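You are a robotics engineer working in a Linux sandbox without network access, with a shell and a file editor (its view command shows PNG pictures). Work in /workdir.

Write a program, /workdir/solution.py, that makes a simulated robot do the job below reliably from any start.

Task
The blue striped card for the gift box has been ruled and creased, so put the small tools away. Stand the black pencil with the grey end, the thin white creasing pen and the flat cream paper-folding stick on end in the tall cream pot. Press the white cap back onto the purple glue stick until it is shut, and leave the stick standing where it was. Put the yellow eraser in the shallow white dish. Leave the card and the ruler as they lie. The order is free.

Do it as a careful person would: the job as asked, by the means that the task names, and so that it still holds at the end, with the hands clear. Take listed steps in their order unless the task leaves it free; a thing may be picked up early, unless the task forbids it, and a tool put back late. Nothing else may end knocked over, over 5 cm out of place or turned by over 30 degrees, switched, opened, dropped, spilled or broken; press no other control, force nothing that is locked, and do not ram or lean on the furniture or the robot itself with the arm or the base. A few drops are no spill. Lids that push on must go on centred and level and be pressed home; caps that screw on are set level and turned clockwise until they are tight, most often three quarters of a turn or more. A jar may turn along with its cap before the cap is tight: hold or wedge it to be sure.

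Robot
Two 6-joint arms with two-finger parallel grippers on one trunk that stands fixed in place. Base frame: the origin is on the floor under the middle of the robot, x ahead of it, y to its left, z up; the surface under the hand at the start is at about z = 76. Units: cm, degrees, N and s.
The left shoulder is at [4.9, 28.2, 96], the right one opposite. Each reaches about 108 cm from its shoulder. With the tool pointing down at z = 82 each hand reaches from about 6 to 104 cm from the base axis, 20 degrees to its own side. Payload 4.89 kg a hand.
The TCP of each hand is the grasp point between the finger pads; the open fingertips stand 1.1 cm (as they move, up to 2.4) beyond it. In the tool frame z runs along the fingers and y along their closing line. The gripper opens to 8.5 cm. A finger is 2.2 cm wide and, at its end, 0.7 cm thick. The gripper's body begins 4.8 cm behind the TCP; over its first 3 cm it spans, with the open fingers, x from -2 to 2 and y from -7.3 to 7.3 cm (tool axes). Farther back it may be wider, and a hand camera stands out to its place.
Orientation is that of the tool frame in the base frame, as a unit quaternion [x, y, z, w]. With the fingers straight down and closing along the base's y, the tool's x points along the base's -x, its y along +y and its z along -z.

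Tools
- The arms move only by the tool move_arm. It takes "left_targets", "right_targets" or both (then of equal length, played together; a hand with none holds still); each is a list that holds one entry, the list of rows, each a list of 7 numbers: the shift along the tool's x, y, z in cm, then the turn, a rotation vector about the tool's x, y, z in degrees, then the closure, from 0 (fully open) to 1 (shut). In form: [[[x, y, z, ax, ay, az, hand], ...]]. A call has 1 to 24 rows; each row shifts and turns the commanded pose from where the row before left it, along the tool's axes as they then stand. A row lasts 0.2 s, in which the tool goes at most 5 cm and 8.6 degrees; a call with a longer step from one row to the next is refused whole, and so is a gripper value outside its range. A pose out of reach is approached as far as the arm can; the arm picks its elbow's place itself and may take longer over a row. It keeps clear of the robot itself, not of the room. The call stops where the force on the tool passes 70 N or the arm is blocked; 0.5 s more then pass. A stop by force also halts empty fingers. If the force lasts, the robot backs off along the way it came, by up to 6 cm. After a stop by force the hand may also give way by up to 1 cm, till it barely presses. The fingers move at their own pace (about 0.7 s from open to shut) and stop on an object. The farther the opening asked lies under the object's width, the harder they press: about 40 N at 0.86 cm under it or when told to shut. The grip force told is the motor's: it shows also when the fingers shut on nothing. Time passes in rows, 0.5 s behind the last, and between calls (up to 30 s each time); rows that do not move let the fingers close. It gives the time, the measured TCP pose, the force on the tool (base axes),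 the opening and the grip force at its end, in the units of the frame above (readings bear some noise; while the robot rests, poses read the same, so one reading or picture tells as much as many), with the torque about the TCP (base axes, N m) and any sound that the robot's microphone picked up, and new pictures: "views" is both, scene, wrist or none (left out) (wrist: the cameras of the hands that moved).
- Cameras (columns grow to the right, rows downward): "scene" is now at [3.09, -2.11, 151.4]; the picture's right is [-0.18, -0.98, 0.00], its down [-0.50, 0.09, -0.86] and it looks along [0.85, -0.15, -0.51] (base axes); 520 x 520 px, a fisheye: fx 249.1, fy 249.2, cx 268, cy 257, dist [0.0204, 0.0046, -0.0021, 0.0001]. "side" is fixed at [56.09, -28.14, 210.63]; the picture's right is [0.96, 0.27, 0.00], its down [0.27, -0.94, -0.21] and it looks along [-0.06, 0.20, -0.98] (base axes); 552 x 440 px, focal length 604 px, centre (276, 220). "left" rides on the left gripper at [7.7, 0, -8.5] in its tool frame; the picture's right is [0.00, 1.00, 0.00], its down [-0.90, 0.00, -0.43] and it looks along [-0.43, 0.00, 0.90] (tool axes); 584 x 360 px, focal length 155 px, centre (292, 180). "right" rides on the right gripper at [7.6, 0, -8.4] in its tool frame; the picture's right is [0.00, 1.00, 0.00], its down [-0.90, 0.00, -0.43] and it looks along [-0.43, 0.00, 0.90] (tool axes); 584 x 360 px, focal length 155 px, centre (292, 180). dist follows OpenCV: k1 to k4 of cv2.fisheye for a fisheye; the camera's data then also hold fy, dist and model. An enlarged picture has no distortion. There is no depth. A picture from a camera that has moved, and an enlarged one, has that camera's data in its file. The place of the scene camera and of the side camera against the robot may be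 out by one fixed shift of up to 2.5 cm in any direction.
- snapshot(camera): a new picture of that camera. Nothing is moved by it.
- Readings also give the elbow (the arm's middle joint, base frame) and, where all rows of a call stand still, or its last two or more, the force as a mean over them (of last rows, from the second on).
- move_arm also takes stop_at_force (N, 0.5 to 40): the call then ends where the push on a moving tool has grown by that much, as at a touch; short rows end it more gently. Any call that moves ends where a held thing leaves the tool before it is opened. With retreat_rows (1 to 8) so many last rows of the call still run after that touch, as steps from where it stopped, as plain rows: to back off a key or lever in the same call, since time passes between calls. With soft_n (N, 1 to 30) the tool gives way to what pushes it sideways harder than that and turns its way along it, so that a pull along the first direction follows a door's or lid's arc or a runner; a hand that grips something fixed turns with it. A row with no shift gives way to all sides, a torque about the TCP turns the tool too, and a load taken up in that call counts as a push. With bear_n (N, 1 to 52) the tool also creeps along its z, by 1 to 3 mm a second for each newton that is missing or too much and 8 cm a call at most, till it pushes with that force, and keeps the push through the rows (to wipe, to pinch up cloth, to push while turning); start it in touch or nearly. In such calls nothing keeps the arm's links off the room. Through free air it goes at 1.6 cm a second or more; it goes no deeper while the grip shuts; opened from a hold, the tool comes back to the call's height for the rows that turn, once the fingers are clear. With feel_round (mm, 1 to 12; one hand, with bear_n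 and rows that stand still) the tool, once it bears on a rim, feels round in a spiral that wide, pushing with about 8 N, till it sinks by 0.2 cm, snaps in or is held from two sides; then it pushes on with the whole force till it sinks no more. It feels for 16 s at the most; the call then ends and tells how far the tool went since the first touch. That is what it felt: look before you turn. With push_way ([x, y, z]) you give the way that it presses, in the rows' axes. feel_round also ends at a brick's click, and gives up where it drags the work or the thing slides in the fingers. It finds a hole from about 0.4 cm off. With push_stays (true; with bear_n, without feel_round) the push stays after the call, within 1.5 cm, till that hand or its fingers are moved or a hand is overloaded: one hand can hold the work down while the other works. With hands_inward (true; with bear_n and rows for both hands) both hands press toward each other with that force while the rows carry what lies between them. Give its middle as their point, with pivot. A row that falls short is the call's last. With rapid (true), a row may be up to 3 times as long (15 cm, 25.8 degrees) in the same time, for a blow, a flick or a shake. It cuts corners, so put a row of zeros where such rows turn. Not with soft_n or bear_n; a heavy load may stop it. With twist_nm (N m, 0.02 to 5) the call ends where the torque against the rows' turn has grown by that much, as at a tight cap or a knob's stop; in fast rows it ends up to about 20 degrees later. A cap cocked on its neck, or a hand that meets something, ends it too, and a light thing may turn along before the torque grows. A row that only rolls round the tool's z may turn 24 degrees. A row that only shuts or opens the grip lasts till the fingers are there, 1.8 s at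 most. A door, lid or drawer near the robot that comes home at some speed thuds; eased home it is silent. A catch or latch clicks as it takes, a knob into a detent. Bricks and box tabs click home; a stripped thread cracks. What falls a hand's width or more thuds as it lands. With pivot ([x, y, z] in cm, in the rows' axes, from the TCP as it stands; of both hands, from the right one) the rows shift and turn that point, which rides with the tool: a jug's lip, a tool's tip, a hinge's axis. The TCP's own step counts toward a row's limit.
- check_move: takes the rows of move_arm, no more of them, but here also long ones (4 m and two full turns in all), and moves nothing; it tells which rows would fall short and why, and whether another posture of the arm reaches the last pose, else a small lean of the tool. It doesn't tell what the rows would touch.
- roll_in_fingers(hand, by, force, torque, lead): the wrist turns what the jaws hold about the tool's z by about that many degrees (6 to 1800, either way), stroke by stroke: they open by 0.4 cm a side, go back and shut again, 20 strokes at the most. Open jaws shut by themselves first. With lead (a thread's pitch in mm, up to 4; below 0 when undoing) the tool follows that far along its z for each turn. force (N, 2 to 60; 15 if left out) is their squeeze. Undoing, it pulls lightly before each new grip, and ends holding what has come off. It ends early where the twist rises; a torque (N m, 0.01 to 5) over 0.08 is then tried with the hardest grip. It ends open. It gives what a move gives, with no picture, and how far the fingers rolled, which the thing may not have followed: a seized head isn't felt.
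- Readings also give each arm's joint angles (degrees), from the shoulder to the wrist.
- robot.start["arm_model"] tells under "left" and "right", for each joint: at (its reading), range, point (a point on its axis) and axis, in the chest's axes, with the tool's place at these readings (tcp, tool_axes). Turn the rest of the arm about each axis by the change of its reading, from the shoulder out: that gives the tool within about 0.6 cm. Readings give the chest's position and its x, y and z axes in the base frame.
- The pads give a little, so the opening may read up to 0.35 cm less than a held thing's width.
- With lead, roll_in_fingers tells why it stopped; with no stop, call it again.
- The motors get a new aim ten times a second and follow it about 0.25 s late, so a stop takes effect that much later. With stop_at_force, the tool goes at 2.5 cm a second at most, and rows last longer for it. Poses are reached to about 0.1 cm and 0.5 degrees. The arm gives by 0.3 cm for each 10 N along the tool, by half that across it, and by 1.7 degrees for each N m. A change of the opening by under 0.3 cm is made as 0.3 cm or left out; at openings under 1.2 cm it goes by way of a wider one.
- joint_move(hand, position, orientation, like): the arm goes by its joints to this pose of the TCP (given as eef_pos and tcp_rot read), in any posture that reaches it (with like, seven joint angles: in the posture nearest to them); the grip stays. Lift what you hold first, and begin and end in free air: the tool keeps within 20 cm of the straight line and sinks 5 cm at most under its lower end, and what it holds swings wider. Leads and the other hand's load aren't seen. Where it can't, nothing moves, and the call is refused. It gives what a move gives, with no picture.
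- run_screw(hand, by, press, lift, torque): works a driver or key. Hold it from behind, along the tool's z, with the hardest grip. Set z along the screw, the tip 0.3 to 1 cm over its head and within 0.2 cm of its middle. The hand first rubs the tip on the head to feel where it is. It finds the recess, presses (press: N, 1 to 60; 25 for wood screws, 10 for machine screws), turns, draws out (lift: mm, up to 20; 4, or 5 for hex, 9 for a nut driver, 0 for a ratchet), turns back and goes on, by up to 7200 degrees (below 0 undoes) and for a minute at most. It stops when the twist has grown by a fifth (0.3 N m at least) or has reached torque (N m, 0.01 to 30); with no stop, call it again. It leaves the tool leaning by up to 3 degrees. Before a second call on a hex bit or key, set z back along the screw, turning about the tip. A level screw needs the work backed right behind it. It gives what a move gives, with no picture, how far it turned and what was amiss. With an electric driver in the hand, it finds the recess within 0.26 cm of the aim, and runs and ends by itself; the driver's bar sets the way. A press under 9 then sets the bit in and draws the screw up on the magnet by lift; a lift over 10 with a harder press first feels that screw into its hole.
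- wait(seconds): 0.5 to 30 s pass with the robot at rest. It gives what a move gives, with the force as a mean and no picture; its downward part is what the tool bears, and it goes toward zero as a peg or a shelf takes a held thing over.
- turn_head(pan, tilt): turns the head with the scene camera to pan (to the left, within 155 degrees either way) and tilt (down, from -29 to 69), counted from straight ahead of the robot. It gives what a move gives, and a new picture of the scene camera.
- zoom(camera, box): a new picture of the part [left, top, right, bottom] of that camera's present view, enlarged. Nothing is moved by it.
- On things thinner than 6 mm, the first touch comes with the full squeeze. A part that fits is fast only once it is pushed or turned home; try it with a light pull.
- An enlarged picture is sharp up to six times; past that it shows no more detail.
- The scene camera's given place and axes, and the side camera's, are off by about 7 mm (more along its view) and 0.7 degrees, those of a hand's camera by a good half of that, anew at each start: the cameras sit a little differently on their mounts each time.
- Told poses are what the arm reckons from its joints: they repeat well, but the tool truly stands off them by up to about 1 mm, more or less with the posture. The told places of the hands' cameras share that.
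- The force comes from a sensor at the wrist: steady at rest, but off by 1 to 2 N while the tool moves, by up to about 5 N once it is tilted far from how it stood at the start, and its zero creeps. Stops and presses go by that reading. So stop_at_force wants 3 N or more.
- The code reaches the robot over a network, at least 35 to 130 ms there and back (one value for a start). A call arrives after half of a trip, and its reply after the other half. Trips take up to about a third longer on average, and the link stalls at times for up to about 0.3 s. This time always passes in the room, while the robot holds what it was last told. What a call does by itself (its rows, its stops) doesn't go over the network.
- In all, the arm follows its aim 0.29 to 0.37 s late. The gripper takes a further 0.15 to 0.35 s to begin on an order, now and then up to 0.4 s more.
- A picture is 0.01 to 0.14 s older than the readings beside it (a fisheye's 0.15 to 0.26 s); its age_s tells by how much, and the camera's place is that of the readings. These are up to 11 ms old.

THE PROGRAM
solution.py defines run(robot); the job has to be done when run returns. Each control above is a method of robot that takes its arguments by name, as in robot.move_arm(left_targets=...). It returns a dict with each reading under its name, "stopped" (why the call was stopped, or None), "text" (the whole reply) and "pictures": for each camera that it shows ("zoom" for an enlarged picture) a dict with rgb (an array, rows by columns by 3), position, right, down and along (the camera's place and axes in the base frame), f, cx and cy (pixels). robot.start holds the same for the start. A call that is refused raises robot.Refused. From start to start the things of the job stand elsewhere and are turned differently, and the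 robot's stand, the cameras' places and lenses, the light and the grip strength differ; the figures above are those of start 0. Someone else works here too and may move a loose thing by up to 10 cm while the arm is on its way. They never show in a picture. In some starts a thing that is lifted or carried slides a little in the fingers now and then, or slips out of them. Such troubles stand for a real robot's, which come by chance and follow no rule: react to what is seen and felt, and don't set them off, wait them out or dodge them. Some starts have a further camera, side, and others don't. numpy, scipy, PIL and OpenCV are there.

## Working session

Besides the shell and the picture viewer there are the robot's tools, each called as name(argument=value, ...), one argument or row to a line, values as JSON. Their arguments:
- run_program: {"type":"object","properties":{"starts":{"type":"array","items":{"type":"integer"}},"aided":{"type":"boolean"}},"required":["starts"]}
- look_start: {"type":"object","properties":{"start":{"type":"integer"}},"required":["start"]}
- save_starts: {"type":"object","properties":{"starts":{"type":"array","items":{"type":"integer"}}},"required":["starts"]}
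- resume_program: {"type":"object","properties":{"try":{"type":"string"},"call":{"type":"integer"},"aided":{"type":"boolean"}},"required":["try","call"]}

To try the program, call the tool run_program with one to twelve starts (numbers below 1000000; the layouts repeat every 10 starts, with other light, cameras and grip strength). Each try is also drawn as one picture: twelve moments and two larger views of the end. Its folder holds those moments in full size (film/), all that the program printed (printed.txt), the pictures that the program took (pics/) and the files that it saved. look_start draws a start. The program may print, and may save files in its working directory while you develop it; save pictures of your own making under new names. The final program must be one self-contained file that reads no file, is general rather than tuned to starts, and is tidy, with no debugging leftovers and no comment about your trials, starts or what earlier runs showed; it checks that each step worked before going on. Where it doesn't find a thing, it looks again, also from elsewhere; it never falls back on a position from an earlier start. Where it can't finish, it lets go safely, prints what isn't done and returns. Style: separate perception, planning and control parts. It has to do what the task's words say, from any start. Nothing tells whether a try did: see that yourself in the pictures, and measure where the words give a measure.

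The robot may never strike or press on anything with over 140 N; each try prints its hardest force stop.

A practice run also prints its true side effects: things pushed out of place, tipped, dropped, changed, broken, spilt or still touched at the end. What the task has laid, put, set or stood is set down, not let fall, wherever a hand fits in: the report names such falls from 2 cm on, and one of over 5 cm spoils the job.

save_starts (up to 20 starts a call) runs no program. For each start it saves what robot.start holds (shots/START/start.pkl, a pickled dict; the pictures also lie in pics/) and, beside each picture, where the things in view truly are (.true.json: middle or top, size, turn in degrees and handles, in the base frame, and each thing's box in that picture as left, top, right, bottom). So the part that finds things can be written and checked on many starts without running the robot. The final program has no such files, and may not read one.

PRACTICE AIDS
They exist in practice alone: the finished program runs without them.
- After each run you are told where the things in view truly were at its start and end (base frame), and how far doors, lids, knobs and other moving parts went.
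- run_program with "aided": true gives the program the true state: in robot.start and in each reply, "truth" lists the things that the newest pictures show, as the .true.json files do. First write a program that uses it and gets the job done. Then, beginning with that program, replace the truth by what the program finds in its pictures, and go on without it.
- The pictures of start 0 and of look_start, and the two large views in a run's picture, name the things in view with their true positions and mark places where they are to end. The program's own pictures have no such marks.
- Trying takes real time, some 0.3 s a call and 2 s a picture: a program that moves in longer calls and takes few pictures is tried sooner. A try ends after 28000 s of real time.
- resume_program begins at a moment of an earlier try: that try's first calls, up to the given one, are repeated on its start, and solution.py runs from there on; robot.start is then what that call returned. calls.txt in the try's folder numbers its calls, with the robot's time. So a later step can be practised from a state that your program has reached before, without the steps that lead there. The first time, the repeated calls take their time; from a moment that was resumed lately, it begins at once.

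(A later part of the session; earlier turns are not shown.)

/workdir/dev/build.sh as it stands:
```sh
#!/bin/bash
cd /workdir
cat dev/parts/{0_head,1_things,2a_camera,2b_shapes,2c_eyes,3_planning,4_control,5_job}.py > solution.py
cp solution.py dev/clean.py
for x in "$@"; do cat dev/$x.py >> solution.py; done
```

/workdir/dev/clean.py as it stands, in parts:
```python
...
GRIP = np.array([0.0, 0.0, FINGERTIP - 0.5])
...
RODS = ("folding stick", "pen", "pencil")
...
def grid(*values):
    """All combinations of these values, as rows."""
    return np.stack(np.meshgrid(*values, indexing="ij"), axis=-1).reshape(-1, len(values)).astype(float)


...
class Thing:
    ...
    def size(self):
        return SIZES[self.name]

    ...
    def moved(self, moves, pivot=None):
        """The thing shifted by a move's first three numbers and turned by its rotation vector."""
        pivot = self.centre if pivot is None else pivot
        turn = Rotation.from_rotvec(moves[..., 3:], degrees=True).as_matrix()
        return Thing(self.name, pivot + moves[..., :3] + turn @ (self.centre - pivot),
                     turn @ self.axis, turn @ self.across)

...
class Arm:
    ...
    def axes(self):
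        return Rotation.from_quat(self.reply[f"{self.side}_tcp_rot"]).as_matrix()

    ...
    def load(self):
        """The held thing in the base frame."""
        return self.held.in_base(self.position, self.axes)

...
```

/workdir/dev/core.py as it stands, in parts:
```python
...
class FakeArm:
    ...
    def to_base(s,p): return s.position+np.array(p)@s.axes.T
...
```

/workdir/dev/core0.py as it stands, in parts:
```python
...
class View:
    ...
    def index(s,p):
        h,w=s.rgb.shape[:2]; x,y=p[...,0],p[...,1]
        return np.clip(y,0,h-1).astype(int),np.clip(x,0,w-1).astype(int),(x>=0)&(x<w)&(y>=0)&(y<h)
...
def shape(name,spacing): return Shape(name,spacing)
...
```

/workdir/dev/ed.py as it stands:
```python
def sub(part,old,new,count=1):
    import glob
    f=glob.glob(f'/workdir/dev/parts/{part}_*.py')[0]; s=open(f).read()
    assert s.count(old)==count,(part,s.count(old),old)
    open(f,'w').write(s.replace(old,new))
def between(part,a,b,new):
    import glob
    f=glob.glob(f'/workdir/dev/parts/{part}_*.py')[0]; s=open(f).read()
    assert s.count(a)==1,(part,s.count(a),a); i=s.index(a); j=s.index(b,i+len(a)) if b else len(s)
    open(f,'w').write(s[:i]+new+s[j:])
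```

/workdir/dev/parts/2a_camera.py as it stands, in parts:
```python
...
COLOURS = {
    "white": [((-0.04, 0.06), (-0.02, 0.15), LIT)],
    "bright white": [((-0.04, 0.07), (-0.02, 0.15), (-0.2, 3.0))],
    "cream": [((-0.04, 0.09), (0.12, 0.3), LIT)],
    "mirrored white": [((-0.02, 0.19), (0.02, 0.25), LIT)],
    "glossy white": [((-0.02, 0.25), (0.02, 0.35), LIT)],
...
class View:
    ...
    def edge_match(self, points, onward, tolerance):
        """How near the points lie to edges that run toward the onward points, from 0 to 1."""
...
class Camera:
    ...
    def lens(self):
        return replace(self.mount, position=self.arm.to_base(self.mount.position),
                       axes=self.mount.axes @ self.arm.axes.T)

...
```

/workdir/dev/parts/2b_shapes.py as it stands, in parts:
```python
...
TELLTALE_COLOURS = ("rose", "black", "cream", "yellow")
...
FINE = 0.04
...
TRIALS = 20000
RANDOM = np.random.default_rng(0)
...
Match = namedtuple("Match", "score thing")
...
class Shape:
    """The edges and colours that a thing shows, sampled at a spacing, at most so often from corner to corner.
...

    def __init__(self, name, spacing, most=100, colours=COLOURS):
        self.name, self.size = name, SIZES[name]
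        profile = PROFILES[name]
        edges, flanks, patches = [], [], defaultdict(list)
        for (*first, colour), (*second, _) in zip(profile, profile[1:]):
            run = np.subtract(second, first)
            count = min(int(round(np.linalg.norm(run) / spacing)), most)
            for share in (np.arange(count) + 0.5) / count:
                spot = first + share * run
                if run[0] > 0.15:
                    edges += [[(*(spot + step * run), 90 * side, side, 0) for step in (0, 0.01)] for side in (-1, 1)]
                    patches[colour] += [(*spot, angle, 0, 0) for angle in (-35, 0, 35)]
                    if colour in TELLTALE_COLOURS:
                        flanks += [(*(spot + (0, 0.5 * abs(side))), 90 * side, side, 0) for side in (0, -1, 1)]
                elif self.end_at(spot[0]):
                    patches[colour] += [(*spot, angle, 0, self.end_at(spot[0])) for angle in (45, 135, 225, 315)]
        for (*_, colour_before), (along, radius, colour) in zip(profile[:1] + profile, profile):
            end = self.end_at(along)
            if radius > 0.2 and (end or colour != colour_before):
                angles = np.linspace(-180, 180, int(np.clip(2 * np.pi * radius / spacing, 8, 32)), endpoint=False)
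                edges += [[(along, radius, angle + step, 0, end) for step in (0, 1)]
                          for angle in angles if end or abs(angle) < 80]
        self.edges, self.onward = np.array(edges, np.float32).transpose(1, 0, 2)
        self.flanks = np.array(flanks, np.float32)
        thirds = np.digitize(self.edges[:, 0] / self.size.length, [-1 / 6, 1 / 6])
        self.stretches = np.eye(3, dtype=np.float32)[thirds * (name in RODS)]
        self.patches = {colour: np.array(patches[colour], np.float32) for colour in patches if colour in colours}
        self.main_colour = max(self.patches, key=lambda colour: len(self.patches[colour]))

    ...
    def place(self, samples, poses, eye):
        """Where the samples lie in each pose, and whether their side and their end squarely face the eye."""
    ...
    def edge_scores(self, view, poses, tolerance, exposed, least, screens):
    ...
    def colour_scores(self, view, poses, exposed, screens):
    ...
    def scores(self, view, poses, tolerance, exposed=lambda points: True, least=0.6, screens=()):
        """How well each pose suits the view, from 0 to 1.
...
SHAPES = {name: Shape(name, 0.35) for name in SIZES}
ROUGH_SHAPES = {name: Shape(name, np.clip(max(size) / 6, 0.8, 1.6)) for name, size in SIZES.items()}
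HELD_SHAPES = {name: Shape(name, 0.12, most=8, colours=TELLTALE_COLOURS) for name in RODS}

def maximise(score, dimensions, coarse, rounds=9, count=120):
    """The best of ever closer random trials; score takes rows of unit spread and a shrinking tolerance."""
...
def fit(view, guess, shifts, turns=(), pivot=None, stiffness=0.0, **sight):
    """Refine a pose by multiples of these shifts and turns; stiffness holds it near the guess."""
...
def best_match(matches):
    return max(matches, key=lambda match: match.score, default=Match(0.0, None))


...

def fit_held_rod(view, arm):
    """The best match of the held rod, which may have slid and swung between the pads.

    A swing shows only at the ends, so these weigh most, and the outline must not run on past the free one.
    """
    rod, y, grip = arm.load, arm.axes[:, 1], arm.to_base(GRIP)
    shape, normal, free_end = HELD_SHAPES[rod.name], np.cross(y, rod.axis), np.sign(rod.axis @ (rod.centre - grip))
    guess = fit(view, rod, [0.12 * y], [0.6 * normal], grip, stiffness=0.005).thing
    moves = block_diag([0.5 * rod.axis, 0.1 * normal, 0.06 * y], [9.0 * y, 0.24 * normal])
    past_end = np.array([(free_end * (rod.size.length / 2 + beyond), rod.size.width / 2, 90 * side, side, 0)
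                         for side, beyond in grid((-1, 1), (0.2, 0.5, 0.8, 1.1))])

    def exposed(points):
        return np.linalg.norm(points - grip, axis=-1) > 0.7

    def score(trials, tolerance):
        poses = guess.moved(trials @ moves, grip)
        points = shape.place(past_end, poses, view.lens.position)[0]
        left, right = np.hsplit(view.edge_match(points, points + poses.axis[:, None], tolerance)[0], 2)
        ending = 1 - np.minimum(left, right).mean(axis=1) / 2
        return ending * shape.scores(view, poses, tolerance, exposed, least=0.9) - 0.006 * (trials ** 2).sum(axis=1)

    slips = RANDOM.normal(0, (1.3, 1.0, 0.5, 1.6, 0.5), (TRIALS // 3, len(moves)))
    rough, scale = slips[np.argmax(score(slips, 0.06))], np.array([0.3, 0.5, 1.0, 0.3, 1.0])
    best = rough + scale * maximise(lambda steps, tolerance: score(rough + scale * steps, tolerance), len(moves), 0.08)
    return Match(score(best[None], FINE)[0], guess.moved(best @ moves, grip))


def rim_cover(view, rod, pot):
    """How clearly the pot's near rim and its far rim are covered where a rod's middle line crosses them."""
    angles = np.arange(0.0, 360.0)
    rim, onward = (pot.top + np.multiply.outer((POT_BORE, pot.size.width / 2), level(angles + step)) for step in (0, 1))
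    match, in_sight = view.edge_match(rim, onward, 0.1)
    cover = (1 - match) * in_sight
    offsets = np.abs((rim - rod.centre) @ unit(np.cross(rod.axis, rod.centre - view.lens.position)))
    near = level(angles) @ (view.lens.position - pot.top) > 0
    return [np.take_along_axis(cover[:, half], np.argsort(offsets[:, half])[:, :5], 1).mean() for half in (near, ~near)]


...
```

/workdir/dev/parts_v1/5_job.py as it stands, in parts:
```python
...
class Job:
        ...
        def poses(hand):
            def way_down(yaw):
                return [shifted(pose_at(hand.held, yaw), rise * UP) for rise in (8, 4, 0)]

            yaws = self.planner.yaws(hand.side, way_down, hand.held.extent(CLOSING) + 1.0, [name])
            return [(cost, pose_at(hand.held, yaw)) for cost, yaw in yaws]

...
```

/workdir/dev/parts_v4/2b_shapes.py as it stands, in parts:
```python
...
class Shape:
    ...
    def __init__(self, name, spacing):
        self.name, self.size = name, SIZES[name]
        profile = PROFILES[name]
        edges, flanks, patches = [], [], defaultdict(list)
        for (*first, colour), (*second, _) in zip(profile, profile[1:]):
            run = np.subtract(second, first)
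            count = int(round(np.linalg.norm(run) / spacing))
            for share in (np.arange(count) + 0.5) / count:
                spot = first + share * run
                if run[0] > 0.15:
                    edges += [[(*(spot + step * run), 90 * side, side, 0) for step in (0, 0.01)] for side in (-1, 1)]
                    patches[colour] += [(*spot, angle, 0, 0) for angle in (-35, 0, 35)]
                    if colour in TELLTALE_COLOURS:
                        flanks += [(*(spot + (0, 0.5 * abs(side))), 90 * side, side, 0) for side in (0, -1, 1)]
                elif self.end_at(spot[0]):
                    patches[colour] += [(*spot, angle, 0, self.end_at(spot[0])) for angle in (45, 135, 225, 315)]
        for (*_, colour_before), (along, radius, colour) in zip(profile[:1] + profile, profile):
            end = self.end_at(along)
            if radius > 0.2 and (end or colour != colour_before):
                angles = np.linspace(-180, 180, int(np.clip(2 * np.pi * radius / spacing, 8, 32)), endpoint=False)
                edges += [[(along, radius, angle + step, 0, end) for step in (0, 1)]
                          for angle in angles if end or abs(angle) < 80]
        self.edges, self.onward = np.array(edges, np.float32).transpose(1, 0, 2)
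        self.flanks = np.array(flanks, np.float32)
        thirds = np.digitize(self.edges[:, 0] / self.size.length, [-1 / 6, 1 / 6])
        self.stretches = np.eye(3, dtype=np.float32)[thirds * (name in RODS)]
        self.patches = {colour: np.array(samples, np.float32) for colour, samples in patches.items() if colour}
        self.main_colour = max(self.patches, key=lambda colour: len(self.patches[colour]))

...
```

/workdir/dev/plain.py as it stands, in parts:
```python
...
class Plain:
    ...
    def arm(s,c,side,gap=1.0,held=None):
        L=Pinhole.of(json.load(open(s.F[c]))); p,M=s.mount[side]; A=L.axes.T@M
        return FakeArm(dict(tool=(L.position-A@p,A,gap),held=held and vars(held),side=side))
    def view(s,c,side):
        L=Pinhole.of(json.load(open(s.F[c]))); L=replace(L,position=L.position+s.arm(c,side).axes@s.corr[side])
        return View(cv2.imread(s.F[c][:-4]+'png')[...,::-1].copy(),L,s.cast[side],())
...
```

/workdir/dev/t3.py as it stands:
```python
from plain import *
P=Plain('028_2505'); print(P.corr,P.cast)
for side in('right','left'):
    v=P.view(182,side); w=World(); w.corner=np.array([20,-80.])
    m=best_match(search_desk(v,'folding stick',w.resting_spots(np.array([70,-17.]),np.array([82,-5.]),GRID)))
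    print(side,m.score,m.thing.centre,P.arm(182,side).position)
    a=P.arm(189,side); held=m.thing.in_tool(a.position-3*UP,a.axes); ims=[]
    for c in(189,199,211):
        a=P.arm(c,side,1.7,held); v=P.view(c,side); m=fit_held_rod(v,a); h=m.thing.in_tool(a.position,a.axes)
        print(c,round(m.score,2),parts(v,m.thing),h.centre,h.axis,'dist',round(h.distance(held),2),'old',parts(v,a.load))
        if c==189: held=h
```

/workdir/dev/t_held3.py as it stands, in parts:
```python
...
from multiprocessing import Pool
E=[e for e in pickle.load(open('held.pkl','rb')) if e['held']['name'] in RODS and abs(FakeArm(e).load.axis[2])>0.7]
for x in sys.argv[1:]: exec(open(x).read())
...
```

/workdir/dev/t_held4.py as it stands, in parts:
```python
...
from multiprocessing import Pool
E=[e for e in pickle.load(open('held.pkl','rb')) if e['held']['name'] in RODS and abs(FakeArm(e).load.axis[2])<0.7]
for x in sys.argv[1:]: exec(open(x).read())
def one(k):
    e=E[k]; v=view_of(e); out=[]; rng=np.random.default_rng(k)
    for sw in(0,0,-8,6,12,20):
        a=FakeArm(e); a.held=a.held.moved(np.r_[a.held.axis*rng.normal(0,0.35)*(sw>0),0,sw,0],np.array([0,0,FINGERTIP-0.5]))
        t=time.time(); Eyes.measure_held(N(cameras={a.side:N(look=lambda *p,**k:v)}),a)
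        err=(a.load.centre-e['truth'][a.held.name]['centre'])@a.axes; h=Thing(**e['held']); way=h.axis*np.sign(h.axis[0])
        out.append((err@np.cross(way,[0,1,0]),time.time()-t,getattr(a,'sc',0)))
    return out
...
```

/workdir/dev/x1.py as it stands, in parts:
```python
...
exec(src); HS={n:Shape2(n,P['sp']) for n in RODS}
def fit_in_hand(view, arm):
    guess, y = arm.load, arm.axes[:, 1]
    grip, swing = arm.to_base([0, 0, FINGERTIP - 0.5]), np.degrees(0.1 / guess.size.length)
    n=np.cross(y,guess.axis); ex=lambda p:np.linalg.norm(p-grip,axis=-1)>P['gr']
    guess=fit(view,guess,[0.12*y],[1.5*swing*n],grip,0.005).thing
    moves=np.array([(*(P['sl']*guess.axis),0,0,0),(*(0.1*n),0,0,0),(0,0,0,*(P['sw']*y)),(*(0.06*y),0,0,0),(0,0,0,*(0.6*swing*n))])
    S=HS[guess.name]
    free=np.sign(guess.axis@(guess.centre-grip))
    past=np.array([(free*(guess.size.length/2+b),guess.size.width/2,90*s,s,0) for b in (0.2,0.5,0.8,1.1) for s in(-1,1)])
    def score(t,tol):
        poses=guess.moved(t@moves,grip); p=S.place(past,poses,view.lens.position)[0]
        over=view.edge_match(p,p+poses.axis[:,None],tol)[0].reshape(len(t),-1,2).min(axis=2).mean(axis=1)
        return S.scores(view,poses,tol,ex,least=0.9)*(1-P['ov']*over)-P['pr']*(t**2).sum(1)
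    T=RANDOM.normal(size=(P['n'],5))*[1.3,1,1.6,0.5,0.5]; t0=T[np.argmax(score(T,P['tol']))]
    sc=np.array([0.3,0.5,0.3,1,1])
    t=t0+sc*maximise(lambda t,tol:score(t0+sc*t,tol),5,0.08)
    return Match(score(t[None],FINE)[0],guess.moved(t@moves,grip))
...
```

```bash
cd /workdir/dev; export OMP_NUM_THREADS=1 OPENBLAS_NUM_THREADS=1; python t_held3.py | cut -c1-250; sed 's/axis\[2\])>0.7\]/axis[2])<0.7]/' t_held3.py > t_held4.py; python t_held4.py | cut -c1-250; sed -i 's/fit_in_hand/fit_held_rod/; /r,cc,_/d' t3.py; python t3.py
```

```text
folding stick 45 med [0.11 0.1  0.1  0.08 0.09 0.15] >0.5 [5 3 5 2 4 7] >0.9 [0 0 1 0 1 3] score [0. 0. 0.]
pen 50 med [0.05 0.06 0.07 0.07 0.1  0.11] >0.5 [0 0 0 0 0 6] >0.9 [0 0 0 0 0 2] score [0. 0. 0.]
pencil 46 med [0.06 0.07 0.07 0.09 0.11 0.09] >0.5 [0 0 1 1 2 2] >0.9 [0 0 0 0 1 2] score [0. 0. 0.]
time 0.29 [('014_126:55', [0.6, 0.6, 0.7, 0.1, 0.2, 0.1]), ('015_122:46', [0.9, 0.9, 0.9, 0.9, 0.3, 0.2]), ('016_137:44', [0.6, 0.0, 0.6, 0.0, -0.2, 0.1])]
folding stick 51 med [0.08 0.08 0.08 0.09 0.06 0.08] >0.5 [1 0 3 1 0 1] >0.9 [1 0 2 0 0 0] score [0. 0. 0.]
pen 46 med [0.07 0.06 0.06 0.07 0.1  0.08] >0.5 [0 0 1 0 1 1] >0.9 [0 0 0 0 1 1] score [0. 0. 0.]
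pencil 52 med [0.09 0.08 0.09 0.09 0.09 0.09] >0.5 [0 0 0 0 0 2] >0.9 [0 0 0 0 0 2] score [0. 0. 0.]
time 0.29 [('014_124:60', [1.1, 0.2, 0.2, 0.1, 0.1, 0.1])]
{'left': array([ 0.07, -0.26, -0.8 ]), 'right': array([ 0.31, -0.18, -0.4 ])} {'left': array([0.  , 0.07, 0.  ]), 'right': array([0.01, 0.09, 0.  ])}
right 0.7752743897740831 [ 76.18 -11.06  76.3 ] [ 70.61 -12.89  82.73]
189 0.57 [0.75 0.97 1.  ] [4.74 0.   4.5 ] [-0.91  0.   -0.41] dist 1.02 old [0.57 0.94 1.  ]
199 0.42 [0.62 0.82 1.  ] [4.36 0.05 5.26] [-0.83 -0.01 -0.56] dist 2.09 old [0.53 0.64 1.  ]
211 0.4 [0.76 0.75 1.  ] [ 4.7  -0.    6.06] [-0.77  0.   -0.64] dist 3.38 old [0.38 0.62 1.  ]
left 0.75574211161829 [ 75.77 -11.11  76.3 ] [ 70.49 -12.82  82.84]
189 0.66 [0.67 1.   1.  ] [ 5.55 -0.03  5.57] [-0.84  0.01 -0.55] dist 3.1 old [0.7  0.98 1.  ]
199 0.39 [0.52 0.84 1.  ] [4.96 0.05 6.26] [-0.75  0.   -0.66] dist 1.91 old [0.53 0.68 1.  ]
211 0.34 [0.64 0.82 1.  ] [5.21 0.04 6.95] [-0.71  0.   -0.71] dist 2.82 old [0.49 0.64 1.  ]
```

```bash
cd /workdir/dev; export OMP_NUM_THREADS=1 OPENBLAS_NUM_THREADS=1; cat > x2.py <<'E'
import os,core
P=dict(mode=0,gr=0.7,sl=0.5,most=8,pr=0.006); P.update(eval('dict('+os.environ.get('P','')+')')); core.P=P
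src=open('parts/2b_shapes.py').read(); src=src[src.index('def fit_held_rod'):src.index('def rim_cover')]
src=src.replace('shape.scores(view, poses, tolerance, exposed, least=0.9)','sc(shape,view,poses,tolerance,exposed)').replace('> 0.7','> P["gr"]').replace('0.5 * rod.axis','P["sl"]*rod.axis').replace('0.006','P["pr"]')
src+='''
HELD_SHAPES={name: Shape(name, 0.12, most=P["most"], colours=TELLTALE_COLOURS) for name in RODS}
CS={name: Shape(name, 0.35, colours=TELLTALE_COLOURS) for name in RODS}
def sc(shape,view,poses,tol,ex):
    if P['mode']==0: return shape.scores(view,poses,tol,ex,0.9)
    e=shape.edge_scores(view,poses,tol,ex,0.9,())
    if P['mode']==1: return e
    if P['mode']==2: return e*CS[shape.name].colour_scores(view,poses,ex,())
    if P['mode']==3: return e*SHAPES[shape.name].colour_scores(view,poses,ex,())**0.5
'''
exec(src,core.__dict__)
E
sed -i 's/ and abs(FakeArm(e).load.axis\[2\])<0.7//; s/(0,0,-8,6,12,20)/(0,0,6,12)/' t_held4.py; for p in mode=1 mode=2 mode=3; do echo "== $p"; P=$p python t_held4.py x2.py | sed 's/ score.*//' | cut -c1-200; done
```

```text
== mode=1
folding stick 96 med [0.06 0.06 0.07 0.07] >0.5 [0 1 5 5] >0.9 [0 0 2 1]
pen 96 med [0.06 0.07 0.07 0.09] >0.5 [2 2 2 2] >0.9 [0 1 2 2]
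pencil 98 med [0.07 0.08 0.07 0.07] >0.5 [0 0 0 2] >0.9 [0 0 0 2]
time 0.19 [('014_124:82', [-0.9, -1.0, -1.0, -1.0]), ('015_124:64', [-0.7, -0.7, -0.5, -0.3])]
== mode=2
folding stick 96 med [0.07 0.08 0.07 0.08] >0.5 [1 4 2 8] >0.9 [0 0 0 2]
pen 96 med [0.06 0.07 0.06 0.08] >0.5 [0 0 0 1] >0.9 [0 0 0 1]
pencil 98 med [0.08 0.07 0.07 0.07] >0.5 [0 0 1 3] >0.9 [0 0 0 3]
time 0.33 [('014_126:55', [0.2, 0.6, -0.1, -0.0]), ('015_122:46', [0.2, 0.8, 0.8, 0.8]), ('022_147:63', [0.0, 0.6, 0.3, 0.0])]
== mode=3
folding stick 96 med [0.07 0.07 0.07 0.07] >0.5 [1 2 2 6] >0.9 [0 0 1 2]
pen 96 med [0.05 0.06 0.06 0.08] >0.5 [1 0 1 1] >0.9 [0 0 0 0]
pencil 98 med [0.07 0.07 0.07 0.07] >0.5 [0 0 0 1] >0.9 [0 0 0 1]
time 0.35 [('015_122:46', [0.2, 0.9, 0.2, 0.8]), ('015_124:64', [-0.7, -0.2, -0.3, -0.0])]
```

```bash
cd /workdir/dev; export OMP_NUM_THREADS=1 OPENBLAS_NUM_THREADS=1; python - <<'E'
from ed import *
P='2b'
sub(P,', most=100, colours=COLOURS):',', most=100):')
sub(P,'self.patches = {colour: np.array(patches[colour], np.float32) for colour in patches if colour in colours}','self.patches = {colour: np.array(samples, np.float32) for colour, samples in patches.items() if colour}')
sub(P,'HELD_SHAPES = {name: Shape(name, 0.12, most=8, colours=TELLTALE_COLOURS) for name in RODS}','END_HEAVY_SHAPES = {name: Shape(name, 0.12, most=8) for name in RODS}')
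between(P,'def fit_held_rod','def rim_cover','''def held_rod_scores(view, poses, tolerance, grip):
    """How well each pose of a held rod suits the view.

    A swing shows only at the ends, so these weigh most, and the outline must not run on past the free one.
    """
    def exposed(points):
        return np.linalg.norm(points - grip, axis=-1) > 0.7

    shape, free_end = END_HEAVY_SHAPES[poses.name], np.sign(poses.axis[0] @ (poses.centre[0] - grip))
    past_end = np.array([(free_end * (shape.size.length / 2 + beyond), shape.size.width / 2, 90 * side, side, 0)
                         for side, beyond in grid((-1, 1), (0.2, 0.5, 0.8, 1.1))])
    points = shape.place(past_end, poses, view.lens.position)[0]
    left, right = np.hsplit(view.edge_match(points, points + poses.axis[:, None], tolerance)[0], 2)
    return (shape.edge_scores(view, poses, tolerance, exposed, 0.9, ()) * (1 - np.minimum(left, right).mean(axis=1) / 2)
            * np.sqrt(SHAPES[poses.name].colour_scores(view, poses, exposed, ())))


def fit_held_rod(view, arm):
    """The best match of the held rod, which may have slid and swung between the pads."""
    y, grip = arm.axes[:, 1], arm.to_base(GRIP)
    normal = np.cross(y, arm.load.axis)
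    guess = fit(view, arm.load, [0.12 * y], [0.6 * normal], grip, stiffness=0.005).thing
    moves = block_diag([0.12 * guess.axis, 0.04 * normal, 0.05 * y], [2.7 * y, 0.2 * normal])

    def score(slips, tolerance):
        scores = held_rod_scores(view, guess.moved(slips @ moves, grip), tolerance, grip)
        return scores - 0.005 * np.linalg.norm(slips, axis=1)

    def refined(slip):
        return slip + maximise(lambda steps, tolerance: score(slip + steps, tolerance), len(moves), 0.08)

    slips = RANDOM.normal(0, (4.5, 2.5, 0.6, 5.0, 0.6), (TRIALS // 3, len(moves)))
    slips = np.array([refined(slip) for slip in (0.0, *slips[np.argsort(-score(slips, 0.06))[:2]])])
    return best_match(Match(value, guess.moved(slip @ moves, grip)) for value, slip in zip(score(slips, FINE), slips))


''')
E
./build.sh; awk 'length>120' parts/*.py; sed -i 's/(0,0,6,12)/(0,0,-8,6,12,20)/' t_held4.py; cat > x3.py <<'E'
import core
_f=core.fit_held_rod
def f(v,a):
    m=_f(v,a); a.sc=m.score; return m
core.fit_held_rod=f
E
python t_held4.py x3.py | cut -c1-250; python t3.py
```

```text
folding stick 96 med [0.06 0.07 0.08 0.07 0.07 0.1 ] >0.5 [1 2 2 3 3 9] >0.9 [0 1 1 0 0 6] score [0.33 0.55 0.7 ]
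pen 96 med [0.06 0.06 0.06 0.07 0.06 0.07] >0.5 [0 0 1 2 1 3] >0.9 [0 0 0 1 0 2] score [0.34 0.46 0.67]
pencil 98 med [0.07 0.08 0.08 0.07 0.08 0.1 ] >0.5 [0 0 1 0 1 6] >0.9 [0 0 0 0 0 1] score [0.34 0.53 0.66]
time 0.44 [('015_122:46', [0.8, 0.2, 0.9, 0.8, 0.8, 0.2]), ('016_129:39', [-0.0, 0.9, -0.0, -0.0, -0.0, -0.0])]
{'left': array([ 0.07, -0.26, -0.8 ]), 'right': array([ 0.31, -0.18, -0.4 ])} {'left': array([0.  , 0.07, 0.  ]), 'right': array([0.01, 0.09, 0.  ])}
right 0.7752743897740831 [ 76.18 -11.06  76.3 ] [ 70.61 -12.89  82.73]
189 0.56 [0.75 0.95 1.  ] [ 4.55 -0.01  4.24] [-0.93  0.01 -0.38] dist 0.54 old [0.57 0.94 1.  ]
199 0.62 [0.62 0.81 1.  ] [4.23 0.05 5.2 ] [-0.84 -0.01 -0.54] dist 2.31 old [0.48 0.59 1.  ]
211 0.54 [0.79 0.74 1.  ] [ 4.73 -0.    5.98] [-0.77  0.   -0.64] dist 3.77 old [0.32 0.6  1.  ]
left 0.7757483904493391 [ 75.76 -11.1   76.3 ] [ 70.49 -12.82  82.84]
189 0.56 [0.69 0.97 1.  ] [ 4.26 -0.    4.1 ] [-0.94 -0.   -0.35] dist 0.17 old [0.71 0.98 1.  ]
199 0.63 [0.59 0.8  1.  ] [3.97 0.07 5.  ] [-0.85 -0.01 -0.53] dist 2.36 old [0.5  0.58 1.  ]
211 0.51 [0.64 0.79 1.  ] [4.36 0.05 5.83] [-0.8  -0.01 -0.61] dist 3.68 old [0.35 0.6  1.  ]
```

```bash
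cd /workdir/dev; ./build.sh; md5sum ../solution.py; cat > silent.sh <<'E'
#!/bin/bash
# surveys beyond the first, the last and one for each printed setback
for d in /workdir/runs/$1*; do s=$(awk '{print $4}' $d/calls.txt | uniq -c | awk '$2=="zoom"&&$1>=12{n+=int($1/12)} END{print n}'); b=$(grep -c Setback $d/printed.txt 2>/dev/null); echo -n "${d##*start}: calls $(wc -l < $d/calls.txt) setbacks ${b:-0} extra $((s-2-${b:-0})); "; done; echo
E
chmod +x silent.sh; ./silent.sh 024; ./silent.sh 028; cd ..; python - <<'E'
import ast,re
s=open('solution.py').read(); t=ast.parse(s)
names=[n.name for n in ast.walk(t) if isinstance(n,(ast.FunctionDef,ast.ClassDef))]+[x.id for n in t.body if isinstance(n,ast.Assign) for x in n.targets if isinstance(x,ast.Name)]+[a.asname or a.name for n in t.body if isinstance(n,(ast.Import,ast.ImportFrom)) for a in n.names]
print([n for n in names if len(re.findall(r'\b'+n+r'\b',s))<2], max(map(len,s.splitlines())))
import solution
E
diff dev/parts_v4/5_job.py dev/parts/5_job.py | grep '^>' | cut -c1-125
```

```text
9384a255ed2963609d02484014175190  ../solution.py
1000: calls 220 setbacks 0 extra 0; 1011: calls 202 setbacks 0 extra 0; 1022: calls 203 setbacks 0 extra 0; 1033: calls 225 setbacks 1 extra 0; 1044: calls 205 setbacks 0 extra 0; 1055: calls 208 setbacks 0 extra 0; 1066: calls 214 setbacks 0 extra 0; 1077: calls 222 setbacks 1 extra 0; 1088: calls 232 setbacks 1 extra 0; 1099: calls 212 setbacks 0 extra 0; 
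2000: calls 280 setbacks 2 extra 0; 2101: calls 270 setbacks 2 extra 0; 2202: calls 206 setbacks 0 extra 0; 2303: calls 203 setbacks 0 extra 0; 2404: calls 209 setbacks 0 extra 0; 2505: calls 383 setbacks 2 extra 1; 2606: calls 221 setbacks 0 extra 0; 2707: calls 444 setbacks 3 extra 2; 2808: calls 228 setbacks 1 extra 0; 2909: calls 203 setbacks 0 extra 0; 
[] 120
> # Where in the tool frame a thing's middle is best looked at, and where next.
> VIEWPOINTS = {"pot": [(6.0, 4.5, 16.5), (6.0, -5.5, 16.5), (2.0, 0, 16.5)],
>               "dish": [(4.0, 0, 12.0), (7.0, 5.0, 12.0)],
>               "glue stick": [(-2.0, 0, 11.0)]}
> SCAN_VIEWPOINT = (3.0, 0, 25.0)
>         for home in filter(self.world.sought_at, STANDING):
>                 self.seek_at(home, self.arms)
>         self.eyes.rivals.clear()
>                     side, pose = self.planner.viewpoint(self.arms, SCAN_VIEWPOINT, spot, pitches=[15])
>     def inspect(self, home, sides, look=0):
>             side, pose = self.planner.viewpoint(sides, VIEWPOINTS[home][look], thing.centre, in_view=thing)
>         self.eyes.contents(arm, home)
> 
>     def seek_at(self, home, sides):
>         """Look from one place after another for what belongs at a home; what shows from none counts as missing."""
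>         for look in range(len(VIEWPOINTS[home])):
>             if self.world.sought_at(home):
>                 self.inspect(home, sides, look)
>         for name in self.world.sought_at(home):
>         if name not in self.eyes.contents(arm, HOMES[name]):
>             self.seek_at(HOMES[name], [arm.side])
>         if name in self.world.missing():
>             met_rim = arm.move(pose_at(POT_ENTRY - 1.0), pose_at(POT_MOUTH), step=0.4, touch=3.0)
>             inside = not met_rim and self.eyes.dips_into_pot(arm)
>             if inside and not arm.move(pose_at(POT_FLOOR + 0.9), step=0.4, touch=3.0):
```

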